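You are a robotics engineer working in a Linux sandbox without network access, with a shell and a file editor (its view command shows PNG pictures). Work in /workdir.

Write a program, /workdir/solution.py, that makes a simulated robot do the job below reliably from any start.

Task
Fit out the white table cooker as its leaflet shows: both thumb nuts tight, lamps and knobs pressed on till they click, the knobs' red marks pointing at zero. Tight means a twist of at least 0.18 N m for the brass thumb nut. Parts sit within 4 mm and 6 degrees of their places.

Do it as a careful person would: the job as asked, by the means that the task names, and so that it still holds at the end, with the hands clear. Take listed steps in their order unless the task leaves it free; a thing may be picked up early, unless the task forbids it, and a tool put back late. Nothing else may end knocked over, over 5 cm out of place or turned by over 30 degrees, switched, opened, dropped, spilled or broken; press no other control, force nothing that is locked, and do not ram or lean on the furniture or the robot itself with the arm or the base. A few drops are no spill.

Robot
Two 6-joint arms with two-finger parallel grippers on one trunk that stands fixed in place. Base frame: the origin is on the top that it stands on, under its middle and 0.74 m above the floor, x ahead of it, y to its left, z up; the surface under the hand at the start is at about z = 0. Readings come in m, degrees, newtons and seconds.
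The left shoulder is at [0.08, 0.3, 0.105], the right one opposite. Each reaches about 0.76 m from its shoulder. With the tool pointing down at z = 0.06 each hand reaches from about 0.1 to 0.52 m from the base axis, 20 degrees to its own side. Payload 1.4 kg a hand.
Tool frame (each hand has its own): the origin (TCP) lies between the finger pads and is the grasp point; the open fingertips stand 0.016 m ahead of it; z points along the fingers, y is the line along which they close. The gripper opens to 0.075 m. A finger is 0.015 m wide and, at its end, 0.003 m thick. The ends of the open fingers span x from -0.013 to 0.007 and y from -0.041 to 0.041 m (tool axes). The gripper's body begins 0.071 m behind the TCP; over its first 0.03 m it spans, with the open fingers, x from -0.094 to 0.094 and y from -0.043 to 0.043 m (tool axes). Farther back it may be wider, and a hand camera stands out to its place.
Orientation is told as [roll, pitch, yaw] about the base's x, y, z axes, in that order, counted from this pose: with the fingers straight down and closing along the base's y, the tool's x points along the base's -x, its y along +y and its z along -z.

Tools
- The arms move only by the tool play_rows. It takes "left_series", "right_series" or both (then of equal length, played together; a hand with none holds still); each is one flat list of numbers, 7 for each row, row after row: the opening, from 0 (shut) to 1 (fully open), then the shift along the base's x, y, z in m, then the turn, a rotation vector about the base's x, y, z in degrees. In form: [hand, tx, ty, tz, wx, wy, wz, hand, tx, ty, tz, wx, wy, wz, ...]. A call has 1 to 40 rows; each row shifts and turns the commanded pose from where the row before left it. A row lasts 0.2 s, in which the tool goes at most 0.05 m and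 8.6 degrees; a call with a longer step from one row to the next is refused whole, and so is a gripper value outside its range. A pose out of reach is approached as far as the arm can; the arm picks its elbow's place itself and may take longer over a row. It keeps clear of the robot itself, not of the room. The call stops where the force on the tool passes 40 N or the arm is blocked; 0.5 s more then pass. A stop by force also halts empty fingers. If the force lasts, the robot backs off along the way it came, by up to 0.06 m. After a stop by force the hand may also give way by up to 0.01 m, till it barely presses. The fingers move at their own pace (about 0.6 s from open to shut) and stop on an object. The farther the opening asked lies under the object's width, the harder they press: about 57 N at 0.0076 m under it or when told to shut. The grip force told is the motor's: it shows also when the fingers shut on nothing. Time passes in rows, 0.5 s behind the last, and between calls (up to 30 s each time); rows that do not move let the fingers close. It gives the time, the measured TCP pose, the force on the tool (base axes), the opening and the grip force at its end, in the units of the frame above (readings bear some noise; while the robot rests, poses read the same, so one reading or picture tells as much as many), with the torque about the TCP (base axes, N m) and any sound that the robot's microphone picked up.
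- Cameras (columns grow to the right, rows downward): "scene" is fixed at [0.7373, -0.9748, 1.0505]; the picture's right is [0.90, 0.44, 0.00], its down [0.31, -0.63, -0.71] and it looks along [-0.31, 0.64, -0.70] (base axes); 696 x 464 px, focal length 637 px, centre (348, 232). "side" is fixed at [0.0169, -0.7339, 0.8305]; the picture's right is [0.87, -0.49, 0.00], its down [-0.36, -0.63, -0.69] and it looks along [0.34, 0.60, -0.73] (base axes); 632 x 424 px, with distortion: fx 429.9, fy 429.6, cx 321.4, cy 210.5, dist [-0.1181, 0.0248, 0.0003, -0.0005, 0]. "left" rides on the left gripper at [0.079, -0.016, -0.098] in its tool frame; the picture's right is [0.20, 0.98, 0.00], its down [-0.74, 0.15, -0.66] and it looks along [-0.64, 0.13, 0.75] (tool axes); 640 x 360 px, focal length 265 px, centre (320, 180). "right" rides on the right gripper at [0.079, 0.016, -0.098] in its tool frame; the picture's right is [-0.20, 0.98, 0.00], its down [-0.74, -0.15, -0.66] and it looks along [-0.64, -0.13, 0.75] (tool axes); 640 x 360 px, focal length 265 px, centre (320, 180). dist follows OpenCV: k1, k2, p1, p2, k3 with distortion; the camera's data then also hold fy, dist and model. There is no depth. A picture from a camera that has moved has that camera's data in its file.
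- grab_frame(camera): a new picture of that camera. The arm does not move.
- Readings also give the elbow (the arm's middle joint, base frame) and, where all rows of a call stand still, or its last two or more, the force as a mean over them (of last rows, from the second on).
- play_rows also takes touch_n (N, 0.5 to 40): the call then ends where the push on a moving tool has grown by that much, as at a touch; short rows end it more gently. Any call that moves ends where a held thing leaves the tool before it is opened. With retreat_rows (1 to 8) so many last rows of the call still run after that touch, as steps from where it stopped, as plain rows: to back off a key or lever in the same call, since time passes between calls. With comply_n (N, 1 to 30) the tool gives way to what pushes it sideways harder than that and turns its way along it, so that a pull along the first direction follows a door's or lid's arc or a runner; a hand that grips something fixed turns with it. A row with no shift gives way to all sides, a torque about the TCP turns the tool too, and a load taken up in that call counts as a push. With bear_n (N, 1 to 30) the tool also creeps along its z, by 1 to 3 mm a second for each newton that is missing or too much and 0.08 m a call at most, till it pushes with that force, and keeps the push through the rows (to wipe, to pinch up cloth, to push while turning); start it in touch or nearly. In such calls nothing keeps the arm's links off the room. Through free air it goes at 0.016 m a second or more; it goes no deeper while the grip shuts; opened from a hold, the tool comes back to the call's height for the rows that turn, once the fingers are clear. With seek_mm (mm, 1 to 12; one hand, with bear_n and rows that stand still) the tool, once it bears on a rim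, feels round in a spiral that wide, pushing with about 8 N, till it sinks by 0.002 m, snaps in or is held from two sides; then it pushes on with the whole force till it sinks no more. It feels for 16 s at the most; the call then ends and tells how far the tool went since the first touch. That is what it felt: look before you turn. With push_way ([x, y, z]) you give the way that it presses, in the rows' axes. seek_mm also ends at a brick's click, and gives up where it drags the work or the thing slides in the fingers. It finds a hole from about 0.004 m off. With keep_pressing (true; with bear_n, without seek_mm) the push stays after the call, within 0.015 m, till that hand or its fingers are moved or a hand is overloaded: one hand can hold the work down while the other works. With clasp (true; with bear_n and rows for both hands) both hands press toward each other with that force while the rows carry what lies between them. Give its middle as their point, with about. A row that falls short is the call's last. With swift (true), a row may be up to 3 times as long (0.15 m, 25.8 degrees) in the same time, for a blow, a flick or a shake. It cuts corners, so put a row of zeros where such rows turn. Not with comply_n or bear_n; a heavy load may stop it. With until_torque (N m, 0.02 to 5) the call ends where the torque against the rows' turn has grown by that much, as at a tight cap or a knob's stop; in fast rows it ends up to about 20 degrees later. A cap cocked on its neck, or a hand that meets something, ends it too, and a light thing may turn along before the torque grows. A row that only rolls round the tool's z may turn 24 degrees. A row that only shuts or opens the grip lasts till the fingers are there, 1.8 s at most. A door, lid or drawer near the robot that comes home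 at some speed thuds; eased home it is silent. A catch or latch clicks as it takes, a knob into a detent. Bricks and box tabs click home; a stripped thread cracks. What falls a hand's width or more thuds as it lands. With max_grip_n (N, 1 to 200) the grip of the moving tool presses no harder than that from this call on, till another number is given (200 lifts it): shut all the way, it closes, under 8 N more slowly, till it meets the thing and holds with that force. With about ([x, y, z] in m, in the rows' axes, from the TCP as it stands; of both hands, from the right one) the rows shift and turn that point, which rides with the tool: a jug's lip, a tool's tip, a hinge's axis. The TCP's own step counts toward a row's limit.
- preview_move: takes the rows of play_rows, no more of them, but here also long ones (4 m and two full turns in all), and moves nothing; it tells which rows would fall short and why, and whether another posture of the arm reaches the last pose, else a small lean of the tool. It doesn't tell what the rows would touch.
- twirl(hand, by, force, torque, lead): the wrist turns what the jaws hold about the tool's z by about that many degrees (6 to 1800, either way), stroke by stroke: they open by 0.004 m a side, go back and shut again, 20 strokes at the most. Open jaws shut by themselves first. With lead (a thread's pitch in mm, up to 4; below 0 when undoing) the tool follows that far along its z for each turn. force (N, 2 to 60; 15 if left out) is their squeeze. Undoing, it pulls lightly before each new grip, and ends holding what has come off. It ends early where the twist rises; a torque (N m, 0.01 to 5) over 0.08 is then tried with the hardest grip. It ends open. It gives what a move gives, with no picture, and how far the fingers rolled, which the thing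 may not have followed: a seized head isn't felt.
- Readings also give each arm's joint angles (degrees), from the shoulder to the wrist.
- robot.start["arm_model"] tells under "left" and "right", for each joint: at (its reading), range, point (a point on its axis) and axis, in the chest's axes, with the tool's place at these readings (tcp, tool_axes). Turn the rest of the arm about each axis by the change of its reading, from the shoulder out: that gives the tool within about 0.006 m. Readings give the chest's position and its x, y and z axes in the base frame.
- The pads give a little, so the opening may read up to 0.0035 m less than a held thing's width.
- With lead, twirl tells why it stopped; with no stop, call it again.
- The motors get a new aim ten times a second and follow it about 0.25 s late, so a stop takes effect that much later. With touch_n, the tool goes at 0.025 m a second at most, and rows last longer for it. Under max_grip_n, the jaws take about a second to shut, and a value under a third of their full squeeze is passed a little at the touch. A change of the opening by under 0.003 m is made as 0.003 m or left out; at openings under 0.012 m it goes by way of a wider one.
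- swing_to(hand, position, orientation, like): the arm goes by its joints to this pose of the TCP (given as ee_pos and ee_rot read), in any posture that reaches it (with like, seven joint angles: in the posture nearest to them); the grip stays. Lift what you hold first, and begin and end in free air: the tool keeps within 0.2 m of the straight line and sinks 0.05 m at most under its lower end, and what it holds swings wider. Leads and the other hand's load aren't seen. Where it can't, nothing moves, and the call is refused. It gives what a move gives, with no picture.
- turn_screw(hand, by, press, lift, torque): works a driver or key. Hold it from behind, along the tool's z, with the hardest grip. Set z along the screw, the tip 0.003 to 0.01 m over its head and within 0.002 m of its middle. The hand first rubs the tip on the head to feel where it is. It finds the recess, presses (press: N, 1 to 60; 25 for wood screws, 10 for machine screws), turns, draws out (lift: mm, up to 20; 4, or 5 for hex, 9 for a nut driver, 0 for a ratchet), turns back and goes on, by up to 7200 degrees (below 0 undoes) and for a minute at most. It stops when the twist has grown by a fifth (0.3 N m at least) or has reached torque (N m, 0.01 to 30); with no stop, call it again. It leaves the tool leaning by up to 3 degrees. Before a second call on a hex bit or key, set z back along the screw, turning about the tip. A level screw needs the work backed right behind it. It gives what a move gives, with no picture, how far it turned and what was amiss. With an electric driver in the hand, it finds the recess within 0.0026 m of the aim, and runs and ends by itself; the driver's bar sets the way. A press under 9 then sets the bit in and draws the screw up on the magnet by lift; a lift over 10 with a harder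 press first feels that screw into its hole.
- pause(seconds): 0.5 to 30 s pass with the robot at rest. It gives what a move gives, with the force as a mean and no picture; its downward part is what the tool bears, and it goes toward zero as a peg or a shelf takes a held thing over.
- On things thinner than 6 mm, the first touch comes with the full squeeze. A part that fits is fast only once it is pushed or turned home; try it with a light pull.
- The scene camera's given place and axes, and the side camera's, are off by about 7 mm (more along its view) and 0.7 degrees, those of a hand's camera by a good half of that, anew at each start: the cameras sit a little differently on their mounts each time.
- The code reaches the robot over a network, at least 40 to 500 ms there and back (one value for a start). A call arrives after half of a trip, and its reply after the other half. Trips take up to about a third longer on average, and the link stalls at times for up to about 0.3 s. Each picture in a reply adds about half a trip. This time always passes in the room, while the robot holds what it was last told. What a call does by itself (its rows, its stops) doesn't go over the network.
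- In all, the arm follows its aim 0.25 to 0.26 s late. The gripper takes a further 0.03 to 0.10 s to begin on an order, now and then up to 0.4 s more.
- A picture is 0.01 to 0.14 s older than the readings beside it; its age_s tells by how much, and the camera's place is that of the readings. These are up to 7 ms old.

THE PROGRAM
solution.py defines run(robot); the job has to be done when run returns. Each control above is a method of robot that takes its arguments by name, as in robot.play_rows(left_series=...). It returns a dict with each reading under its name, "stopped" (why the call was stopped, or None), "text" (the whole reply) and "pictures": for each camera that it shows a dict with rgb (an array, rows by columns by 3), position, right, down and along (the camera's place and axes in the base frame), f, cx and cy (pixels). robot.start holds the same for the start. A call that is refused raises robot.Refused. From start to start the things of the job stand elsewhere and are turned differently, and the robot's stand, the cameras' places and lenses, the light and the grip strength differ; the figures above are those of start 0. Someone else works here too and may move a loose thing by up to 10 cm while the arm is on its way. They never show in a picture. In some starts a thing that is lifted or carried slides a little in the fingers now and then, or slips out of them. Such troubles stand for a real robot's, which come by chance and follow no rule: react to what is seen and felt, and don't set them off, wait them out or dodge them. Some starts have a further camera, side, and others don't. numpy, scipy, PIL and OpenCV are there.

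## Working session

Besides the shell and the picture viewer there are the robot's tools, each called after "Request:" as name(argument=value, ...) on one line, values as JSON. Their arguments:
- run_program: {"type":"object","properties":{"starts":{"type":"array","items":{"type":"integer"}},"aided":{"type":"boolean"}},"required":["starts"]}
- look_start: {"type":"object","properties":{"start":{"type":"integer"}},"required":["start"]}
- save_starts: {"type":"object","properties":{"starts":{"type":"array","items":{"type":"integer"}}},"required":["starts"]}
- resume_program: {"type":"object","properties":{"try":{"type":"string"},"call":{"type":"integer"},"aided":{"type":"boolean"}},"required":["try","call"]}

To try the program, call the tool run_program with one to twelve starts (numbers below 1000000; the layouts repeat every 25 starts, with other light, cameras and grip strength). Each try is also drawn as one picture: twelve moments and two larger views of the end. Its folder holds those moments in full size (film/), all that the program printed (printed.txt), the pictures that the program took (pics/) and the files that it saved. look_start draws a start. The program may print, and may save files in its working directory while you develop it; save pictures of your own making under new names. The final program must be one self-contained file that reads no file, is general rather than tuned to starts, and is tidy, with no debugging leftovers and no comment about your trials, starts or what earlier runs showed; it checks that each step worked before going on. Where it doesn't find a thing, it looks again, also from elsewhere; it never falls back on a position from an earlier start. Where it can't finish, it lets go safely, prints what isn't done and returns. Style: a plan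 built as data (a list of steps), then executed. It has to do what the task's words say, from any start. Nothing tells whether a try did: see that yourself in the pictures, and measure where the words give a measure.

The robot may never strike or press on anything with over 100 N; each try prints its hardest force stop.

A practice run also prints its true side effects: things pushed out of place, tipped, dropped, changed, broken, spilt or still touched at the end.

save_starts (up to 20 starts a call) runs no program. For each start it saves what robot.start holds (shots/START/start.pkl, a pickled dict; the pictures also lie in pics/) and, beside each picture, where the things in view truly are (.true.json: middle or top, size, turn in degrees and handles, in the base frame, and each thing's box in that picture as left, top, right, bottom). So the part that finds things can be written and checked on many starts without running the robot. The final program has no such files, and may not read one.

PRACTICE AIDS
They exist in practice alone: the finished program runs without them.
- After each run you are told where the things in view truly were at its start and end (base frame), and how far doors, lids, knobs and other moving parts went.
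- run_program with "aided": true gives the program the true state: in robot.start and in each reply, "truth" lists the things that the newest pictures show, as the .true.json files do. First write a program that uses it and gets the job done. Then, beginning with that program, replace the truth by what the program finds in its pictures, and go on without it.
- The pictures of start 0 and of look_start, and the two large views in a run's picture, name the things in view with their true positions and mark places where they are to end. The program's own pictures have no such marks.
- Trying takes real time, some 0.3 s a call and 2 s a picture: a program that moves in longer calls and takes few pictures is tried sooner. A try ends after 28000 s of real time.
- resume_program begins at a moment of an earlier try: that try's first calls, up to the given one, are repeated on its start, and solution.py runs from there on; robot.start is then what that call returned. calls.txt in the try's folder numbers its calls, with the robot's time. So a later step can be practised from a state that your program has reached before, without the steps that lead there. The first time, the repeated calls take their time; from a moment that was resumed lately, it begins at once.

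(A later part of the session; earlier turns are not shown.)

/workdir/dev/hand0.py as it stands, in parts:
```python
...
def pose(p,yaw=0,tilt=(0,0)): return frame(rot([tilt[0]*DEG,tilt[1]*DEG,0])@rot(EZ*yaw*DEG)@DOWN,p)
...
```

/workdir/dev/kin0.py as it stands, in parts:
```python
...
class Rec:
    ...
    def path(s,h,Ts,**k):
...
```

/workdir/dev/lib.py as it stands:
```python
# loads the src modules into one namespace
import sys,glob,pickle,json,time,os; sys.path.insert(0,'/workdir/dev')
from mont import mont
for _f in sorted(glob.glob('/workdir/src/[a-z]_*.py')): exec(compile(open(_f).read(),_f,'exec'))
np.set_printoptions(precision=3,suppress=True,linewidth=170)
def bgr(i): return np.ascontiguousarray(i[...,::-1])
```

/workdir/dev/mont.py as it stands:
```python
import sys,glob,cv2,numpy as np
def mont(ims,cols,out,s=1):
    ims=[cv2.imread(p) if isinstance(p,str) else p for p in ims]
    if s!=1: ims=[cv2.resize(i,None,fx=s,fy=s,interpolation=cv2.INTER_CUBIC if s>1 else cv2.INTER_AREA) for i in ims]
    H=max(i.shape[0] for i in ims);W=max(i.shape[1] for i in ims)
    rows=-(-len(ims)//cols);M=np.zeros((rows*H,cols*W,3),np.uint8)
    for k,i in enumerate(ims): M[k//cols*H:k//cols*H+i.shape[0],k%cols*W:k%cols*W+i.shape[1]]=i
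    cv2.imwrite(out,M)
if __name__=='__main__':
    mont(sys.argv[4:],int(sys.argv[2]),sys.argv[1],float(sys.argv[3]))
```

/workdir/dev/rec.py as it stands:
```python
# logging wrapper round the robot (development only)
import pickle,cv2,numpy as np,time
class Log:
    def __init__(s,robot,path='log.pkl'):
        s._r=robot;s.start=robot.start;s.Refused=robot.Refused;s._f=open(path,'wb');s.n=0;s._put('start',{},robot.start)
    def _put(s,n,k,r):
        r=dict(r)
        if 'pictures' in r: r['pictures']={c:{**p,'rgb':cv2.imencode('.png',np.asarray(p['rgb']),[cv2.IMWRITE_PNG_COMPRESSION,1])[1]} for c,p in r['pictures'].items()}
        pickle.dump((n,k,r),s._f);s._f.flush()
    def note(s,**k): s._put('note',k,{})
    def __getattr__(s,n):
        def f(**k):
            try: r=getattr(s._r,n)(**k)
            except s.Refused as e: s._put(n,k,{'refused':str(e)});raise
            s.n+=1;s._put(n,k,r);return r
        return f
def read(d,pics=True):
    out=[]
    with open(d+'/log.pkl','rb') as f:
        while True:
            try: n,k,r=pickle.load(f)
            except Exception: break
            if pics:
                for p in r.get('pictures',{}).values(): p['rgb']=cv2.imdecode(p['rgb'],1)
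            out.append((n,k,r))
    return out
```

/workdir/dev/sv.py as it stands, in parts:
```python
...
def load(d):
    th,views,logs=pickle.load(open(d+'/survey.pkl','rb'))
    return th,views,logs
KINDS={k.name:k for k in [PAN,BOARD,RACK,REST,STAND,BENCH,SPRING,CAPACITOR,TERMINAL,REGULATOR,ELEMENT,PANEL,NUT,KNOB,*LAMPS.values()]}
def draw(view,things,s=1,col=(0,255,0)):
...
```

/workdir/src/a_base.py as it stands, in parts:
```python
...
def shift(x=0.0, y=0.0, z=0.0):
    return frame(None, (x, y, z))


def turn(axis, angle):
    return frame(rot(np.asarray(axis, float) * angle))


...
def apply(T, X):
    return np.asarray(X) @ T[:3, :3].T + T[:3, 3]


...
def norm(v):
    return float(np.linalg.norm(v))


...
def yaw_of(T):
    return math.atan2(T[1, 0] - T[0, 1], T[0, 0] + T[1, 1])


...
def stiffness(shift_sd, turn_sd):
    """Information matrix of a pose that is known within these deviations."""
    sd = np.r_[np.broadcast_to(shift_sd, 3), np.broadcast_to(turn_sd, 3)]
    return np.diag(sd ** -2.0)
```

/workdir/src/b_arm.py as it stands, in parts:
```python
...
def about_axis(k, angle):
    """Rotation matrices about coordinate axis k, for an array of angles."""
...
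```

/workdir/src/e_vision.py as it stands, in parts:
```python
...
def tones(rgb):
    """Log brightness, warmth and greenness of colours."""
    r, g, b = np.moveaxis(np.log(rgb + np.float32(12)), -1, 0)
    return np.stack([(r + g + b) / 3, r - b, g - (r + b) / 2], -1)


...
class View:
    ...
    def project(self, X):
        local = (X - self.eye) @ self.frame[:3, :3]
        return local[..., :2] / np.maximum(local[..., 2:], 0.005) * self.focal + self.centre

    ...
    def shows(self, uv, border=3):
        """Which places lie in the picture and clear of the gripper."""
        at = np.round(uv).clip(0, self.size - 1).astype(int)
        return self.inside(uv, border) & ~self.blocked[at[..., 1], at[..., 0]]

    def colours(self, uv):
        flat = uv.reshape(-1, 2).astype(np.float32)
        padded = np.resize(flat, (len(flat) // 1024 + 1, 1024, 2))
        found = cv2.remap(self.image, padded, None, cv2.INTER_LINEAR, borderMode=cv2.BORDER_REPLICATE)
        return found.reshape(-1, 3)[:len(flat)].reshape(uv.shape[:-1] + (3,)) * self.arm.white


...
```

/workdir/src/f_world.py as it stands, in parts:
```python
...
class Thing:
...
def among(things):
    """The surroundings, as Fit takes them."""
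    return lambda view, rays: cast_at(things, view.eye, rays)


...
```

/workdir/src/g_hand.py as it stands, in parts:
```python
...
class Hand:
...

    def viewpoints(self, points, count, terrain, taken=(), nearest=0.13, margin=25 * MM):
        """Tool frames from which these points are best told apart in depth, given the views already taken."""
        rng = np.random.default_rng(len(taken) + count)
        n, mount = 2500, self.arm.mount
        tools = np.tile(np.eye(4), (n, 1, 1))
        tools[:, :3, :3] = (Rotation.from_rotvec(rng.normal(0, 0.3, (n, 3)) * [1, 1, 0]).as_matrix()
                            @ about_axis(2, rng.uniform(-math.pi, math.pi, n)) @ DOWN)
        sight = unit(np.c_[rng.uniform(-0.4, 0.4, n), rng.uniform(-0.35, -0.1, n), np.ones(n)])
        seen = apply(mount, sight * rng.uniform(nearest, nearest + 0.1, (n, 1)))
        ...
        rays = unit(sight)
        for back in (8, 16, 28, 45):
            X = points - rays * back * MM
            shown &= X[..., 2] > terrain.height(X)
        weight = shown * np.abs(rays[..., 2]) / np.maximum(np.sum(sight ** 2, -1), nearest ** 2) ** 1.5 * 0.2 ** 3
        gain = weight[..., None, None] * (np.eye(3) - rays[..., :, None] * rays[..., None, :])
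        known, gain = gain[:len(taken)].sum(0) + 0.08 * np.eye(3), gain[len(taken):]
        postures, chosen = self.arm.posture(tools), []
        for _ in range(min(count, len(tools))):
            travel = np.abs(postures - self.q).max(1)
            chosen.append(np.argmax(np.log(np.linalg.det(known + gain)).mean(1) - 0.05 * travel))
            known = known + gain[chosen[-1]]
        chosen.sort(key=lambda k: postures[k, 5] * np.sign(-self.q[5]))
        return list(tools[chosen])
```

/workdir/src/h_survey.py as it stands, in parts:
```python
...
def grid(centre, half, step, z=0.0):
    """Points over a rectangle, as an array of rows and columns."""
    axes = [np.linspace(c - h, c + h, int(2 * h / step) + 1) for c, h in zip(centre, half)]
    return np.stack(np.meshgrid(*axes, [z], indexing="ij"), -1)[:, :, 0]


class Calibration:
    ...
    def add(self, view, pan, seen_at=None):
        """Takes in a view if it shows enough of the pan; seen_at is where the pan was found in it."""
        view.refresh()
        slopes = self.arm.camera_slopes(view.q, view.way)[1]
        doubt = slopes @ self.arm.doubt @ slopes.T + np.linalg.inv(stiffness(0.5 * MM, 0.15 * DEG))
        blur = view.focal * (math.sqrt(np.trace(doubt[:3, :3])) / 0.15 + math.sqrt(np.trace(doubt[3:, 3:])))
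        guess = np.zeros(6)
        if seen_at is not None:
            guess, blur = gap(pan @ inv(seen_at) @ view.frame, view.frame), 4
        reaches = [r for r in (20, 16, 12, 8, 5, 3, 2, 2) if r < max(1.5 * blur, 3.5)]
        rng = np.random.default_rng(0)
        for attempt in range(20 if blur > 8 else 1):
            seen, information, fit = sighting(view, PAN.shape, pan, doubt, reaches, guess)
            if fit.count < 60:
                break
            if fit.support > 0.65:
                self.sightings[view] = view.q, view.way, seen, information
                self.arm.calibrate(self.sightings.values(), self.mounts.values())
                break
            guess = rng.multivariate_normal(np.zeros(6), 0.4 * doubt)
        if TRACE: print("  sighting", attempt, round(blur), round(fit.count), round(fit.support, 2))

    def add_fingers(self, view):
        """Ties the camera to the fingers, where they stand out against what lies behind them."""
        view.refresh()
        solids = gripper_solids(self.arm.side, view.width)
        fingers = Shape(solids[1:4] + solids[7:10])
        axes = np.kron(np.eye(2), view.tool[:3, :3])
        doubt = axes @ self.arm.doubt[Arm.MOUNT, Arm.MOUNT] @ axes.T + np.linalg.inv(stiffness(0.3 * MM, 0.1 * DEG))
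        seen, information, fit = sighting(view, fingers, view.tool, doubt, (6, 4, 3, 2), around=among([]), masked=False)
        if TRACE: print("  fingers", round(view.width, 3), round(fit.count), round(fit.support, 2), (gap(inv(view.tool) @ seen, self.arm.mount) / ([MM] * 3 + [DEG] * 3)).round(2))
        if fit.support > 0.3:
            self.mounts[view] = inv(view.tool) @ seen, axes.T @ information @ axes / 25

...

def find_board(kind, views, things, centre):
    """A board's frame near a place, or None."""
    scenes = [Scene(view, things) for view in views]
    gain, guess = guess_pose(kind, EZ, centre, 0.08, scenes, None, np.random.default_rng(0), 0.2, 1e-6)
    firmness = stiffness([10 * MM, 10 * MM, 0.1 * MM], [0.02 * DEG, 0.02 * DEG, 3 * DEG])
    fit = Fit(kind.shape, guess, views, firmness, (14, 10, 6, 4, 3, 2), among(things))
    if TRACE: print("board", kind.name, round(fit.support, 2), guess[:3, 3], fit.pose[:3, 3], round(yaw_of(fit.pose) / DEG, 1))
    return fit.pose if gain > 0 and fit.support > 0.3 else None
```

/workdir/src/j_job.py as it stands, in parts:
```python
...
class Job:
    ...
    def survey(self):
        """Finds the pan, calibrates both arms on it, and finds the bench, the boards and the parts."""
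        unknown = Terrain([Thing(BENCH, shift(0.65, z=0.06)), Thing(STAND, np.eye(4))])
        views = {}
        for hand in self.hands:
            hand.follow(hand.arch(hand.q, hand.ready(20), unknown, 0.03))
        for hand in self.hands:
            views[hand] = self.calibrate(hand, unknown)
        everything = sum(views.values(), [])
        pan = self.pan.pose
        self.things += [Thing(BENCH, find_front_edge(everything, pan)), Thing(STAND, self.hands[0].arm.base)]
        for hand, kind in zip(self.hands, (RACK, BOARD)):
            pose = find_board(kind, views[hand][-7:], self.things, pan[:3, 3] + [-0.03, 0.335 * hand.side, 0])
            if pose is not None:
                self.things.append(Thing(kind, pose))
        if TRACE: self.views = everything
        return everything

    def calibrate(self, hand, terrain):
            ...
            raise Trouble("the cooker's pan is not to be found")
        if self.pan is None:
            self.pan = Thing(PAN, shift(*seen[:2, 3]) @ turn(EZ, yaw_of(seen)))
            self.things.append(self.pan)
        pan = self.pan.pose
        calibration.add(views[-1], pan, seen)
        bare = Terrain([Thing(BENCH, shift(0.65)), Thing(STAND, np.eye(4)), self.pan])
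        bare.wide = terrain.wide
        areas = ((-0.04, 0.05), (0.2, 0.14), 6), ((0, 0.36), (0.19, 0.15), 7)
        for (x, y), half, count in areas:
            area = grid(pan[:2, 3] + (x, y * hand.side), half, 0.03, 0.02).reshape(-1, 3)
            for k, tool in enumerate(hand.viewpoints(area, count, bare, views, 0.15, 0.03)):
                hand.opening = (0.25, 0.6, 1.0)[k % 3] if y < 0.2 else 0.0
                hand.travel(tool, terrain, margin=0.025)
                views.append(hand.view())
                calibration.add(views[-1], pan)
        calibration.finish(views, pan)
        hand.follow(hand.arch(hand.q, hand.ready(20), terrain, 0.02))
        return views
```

```bash
cd /workdir; python3 - <<'E'
s=open('src/h_survey.py').read()
a=s.index('def find_board')
s=s[:a]+'''def find_board(kind, views, things, centre):
    """A board's frame near a place, from where the wood gets lighter across its outline; or None."""
    long, wide, top = kind.shape.solids[0].high.max(0)
    span, step = 40, 2 * MM
    spots = grid(centre, np.array([long, wide]) + (span + 12) * step, step, top)
    slopes = []
    for view in views:
        uv = view.project(spots)
        tone = tones(view.colours(uv))
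        woody = ndimage.minimum_filter(view.shows(uv) & (tone[..., 1] > 0.15), 3)
        slopes.append(np.stack(np.gradient(tone[..., 0]), -1).clip(-0.1, 0.1) * woody[..., None])
    slope = np.sum(slopes, 0) / (np.count_nonzero(slopes, 0) + 1)
    along = np.linspace(-1, 1, 50)
    outline = np.vstack([np.c_[np.roll([along * 0 + s, along], k, 0).T * [long, wide], np.tile(-s * np.eye(2)[k], (50, 1))]
                         for k in (0, 1) for s in (1, -1)])
    guesses = []
    for yaw in np.arange(-10, 10.1, 0.5) * DEG:
        R = about_axis(2, yaw)[:2, :2]
        cells = np.round(outline[:, :2] @ R.T / step + np.array(slope.shape[:2]) / 2 - span).astype(int).clip(0)
        score = sum(slope[i:i + 2 * span, j:j + 2 * span] @ inward for (i, j), inward in
                    zip(np.minimum(cells, np.array(slope.shape[:2]) - 2 * span), outline[:, 2:] @ R.T))
        at = centre[:2] + (np.array(np.unravel_index(score.argmax(), score.shape)) - span) * step
        guesses.append((score.max(), shift(*at) @ turn(EZ, yaw)))
    guess = max(guesses, key=lambda g: g[0])[1]
    firmness = stiffness([3 * MM, 3 * MM, 0.1 * MM], [0.02 * DEG, 0.02 * DEG, DEG])
    fit = Fit(kind.shape, guess, views, firmness, (6, 4, 3, 2), among(things))
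    if TRACE: print("board", kind.name, round(fit.support, 2), guess[:3, 3], fit.pose[:3, 3], round(yaw_of(fit.pose) / DEG, 1))
    return fit.pose if fit.support > 0.3 else None
'''
s=s.replace('''        reaches = [r for r in (20, 16, 12, 8, 5, 3, 2, 2) if r < max(1.5 * blur, 3.5)]
        rng = np.random.default_rng(0)
        for attempt in range(20 if blur > 8 else 1):
''','''        rng = np.random.default_rng(0)
        for attempt in range(20 if blur > 8 else 3):
            reaches = [r for r in (20, 16, 12, 8, 5, 3, 2, 2) if r < max(1.5 * blur, 5.5) + 5 * attempt]
''')
open('src/h_survey.py','w').write(s)
E
cat > /tmp/a.py <<'E'
import sys;sys.path.insert(0,'/workdir/dev')
from sv import *
lib.TRACE=True
th,views,logs=load('runs/010_start53')
th=[Thing(KINDS[n],p) for n,p in th][:3]
pan=th[0].pose
for k,side,V in((RACK,-1,views[:14]),(BOARD,1,views[14:])):
    t=time.time();p=find_board(k,V[-7:],th,apply(pan,[-0.03,0.335*side,0]));print(time.time()-t,(inv(pan)@p)[:3,3]);th.append(Thing(k,p))
mont([draw(v,th[3:]) for v in views[7:13]+views[21:27]],3,'v/a.png',.8)
E
OMP_NUM_THREADS=1 python3 /tmp/a.py
```

```text
board rack 0.61 [ 0.314 -0.335  0.   ] [ 0.316 -0.334  0.   ] 2.8
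0.16441130638122559 [-0.033 -0.348  0.   ]
board board 0.62 [0.28  0.338 0.   ] [ 0.282  0.339 -0.   ] 2.8
0.14485526084899902 [-0.03   0.326 -0.   ]
```

View /workdir/v/a.png

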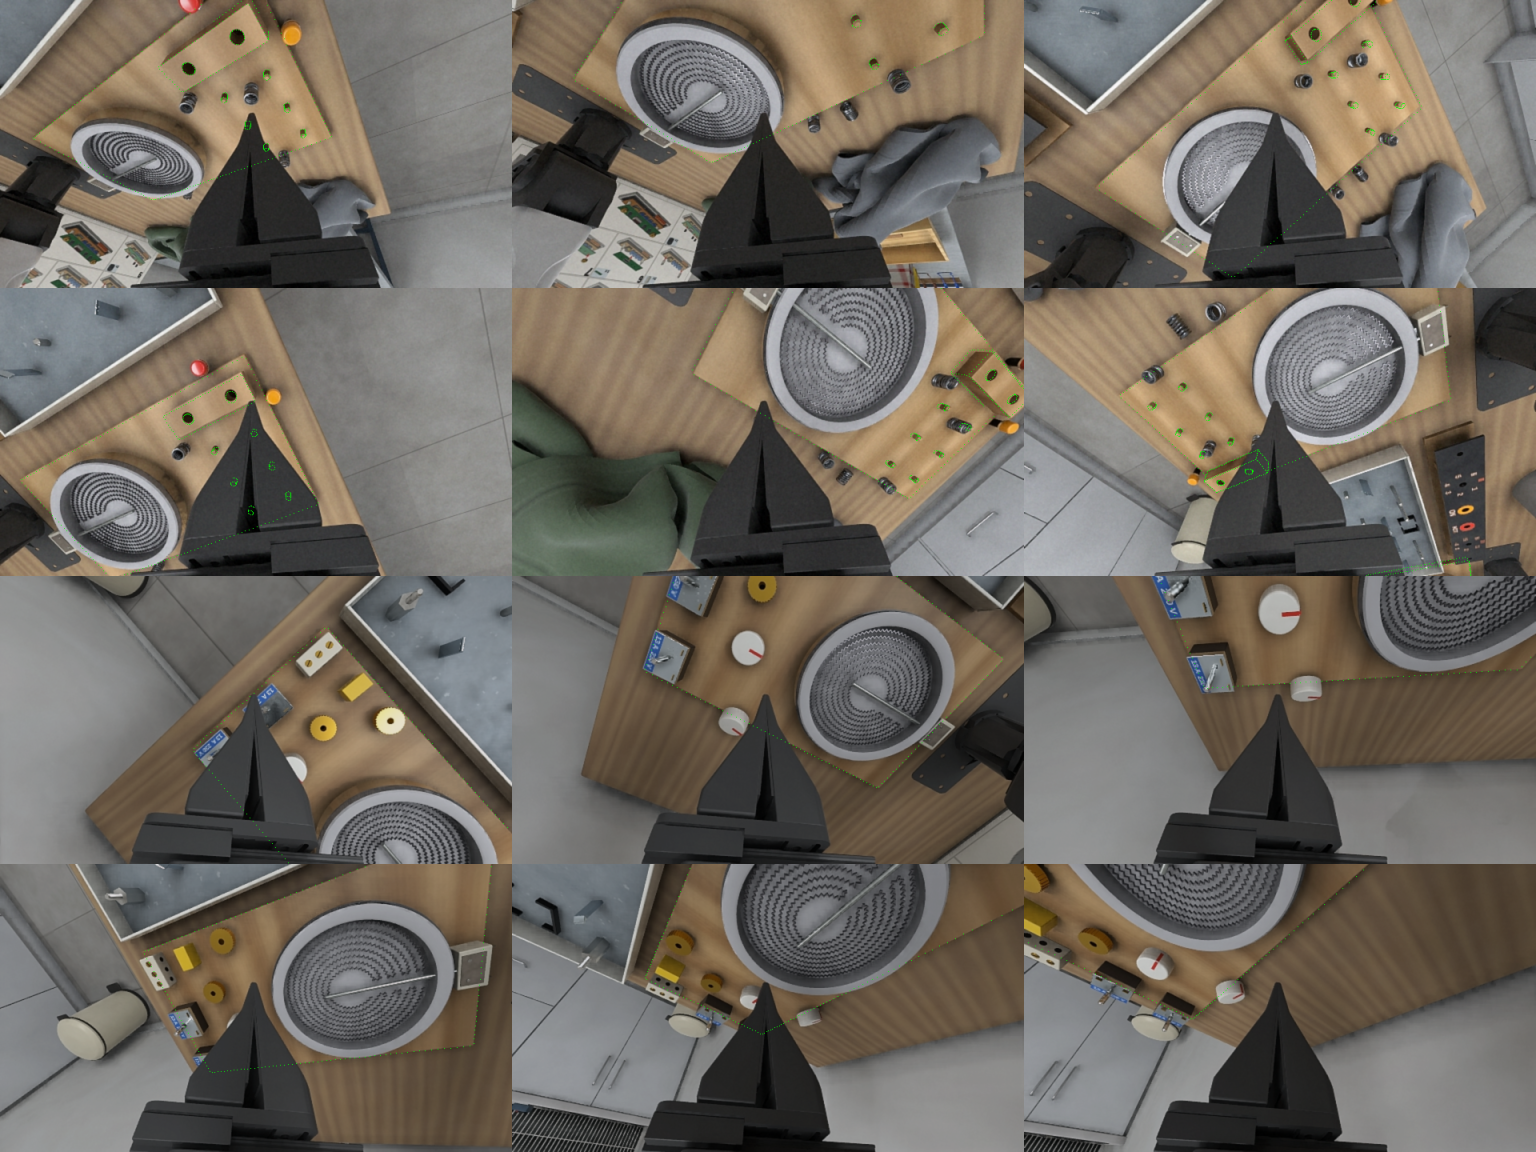

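```bash
cd /workdir; python3 - <<'E'
s=open('src/g_hand.py').read()
s=s.replace('''        for _ in range(min(count, len(tools))):
            travel = np.abs(postures - self.q).max(1)
            chosen.append(np.argmax(np.log(np.linalg.det(known + gain)).mean(1) - 0.05 * travel))
''','''        for _ in range(min(count, len(tools))):
            before = np.array([self.q] + [view.q for view in taken] + list(postures[chosen]))
            novelty = np.linalg.norm((postures[:, None] - before) * [0.5, 0.5, 0.5, 1, 2, 0.4], axis=2).min(1)
            chosen.append(np.argmax(np.log(np.linalg.det(known + gain)).mean(1) + variety * novelty))
''').replace("nearest=0.13, margin=25 * MM):","nearest=0.13, margin=25 * MM, variety=0.0):")
open('src/g_hand.py','w').write(s)
s=open('src/h_survey.py').read()
s=s.replace('''        if TRACE: print("  sighting", attempt''','''        if TRACE and fit.count > 60 and fit.support < 0.65: print("  sighting", attempt''').replace('if TRACE: print("  fingers"','if TRACE > 1: print("  fingers"')
open('src/h_survey.py','w').write(s)
s=open('src/j_job.py').read()
s=s.replace("pan[:3, 3] + [-0.03, 0.335 * hand.side, 0]","apply(pan, [-0.03, 0.335 * hand.side, 0])")
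s=s.replace("(0.2, 0.14), 6), ((0, 0.36), (0.19, 0.15), 7)","(0.2, 0.14), 7, 1.2), ((0, 0.36), (0.19, 0.15), 7, 0.0)").replace("for (x, y), half, count in areas","for (x, y), half, count, variety in areas").replace("views, 0.15, 0.03))","views, 0.15, 0.03, variety))")
open('src/j_job.py','w').write(s)
E
cat > solution.py <<'E'
import sys; sys.path.insert(0,'/workdir/dev')
from lib import *
import lib
from rec import Log
def run(robot):
    lib.TRACE=True;robot=Log(robot);job=Job(robot);t=time.process_time()
    job.survey()
    pickle.dump(([(th.kind.name,th.pose) for th in job.things],job.views,[h.log for h in job.hands]),open('survey.pkl','wb'))
E
df -h /workdir | tail -1
```

```text
/dev/vda        252G  3.4G   78G   5% /
```

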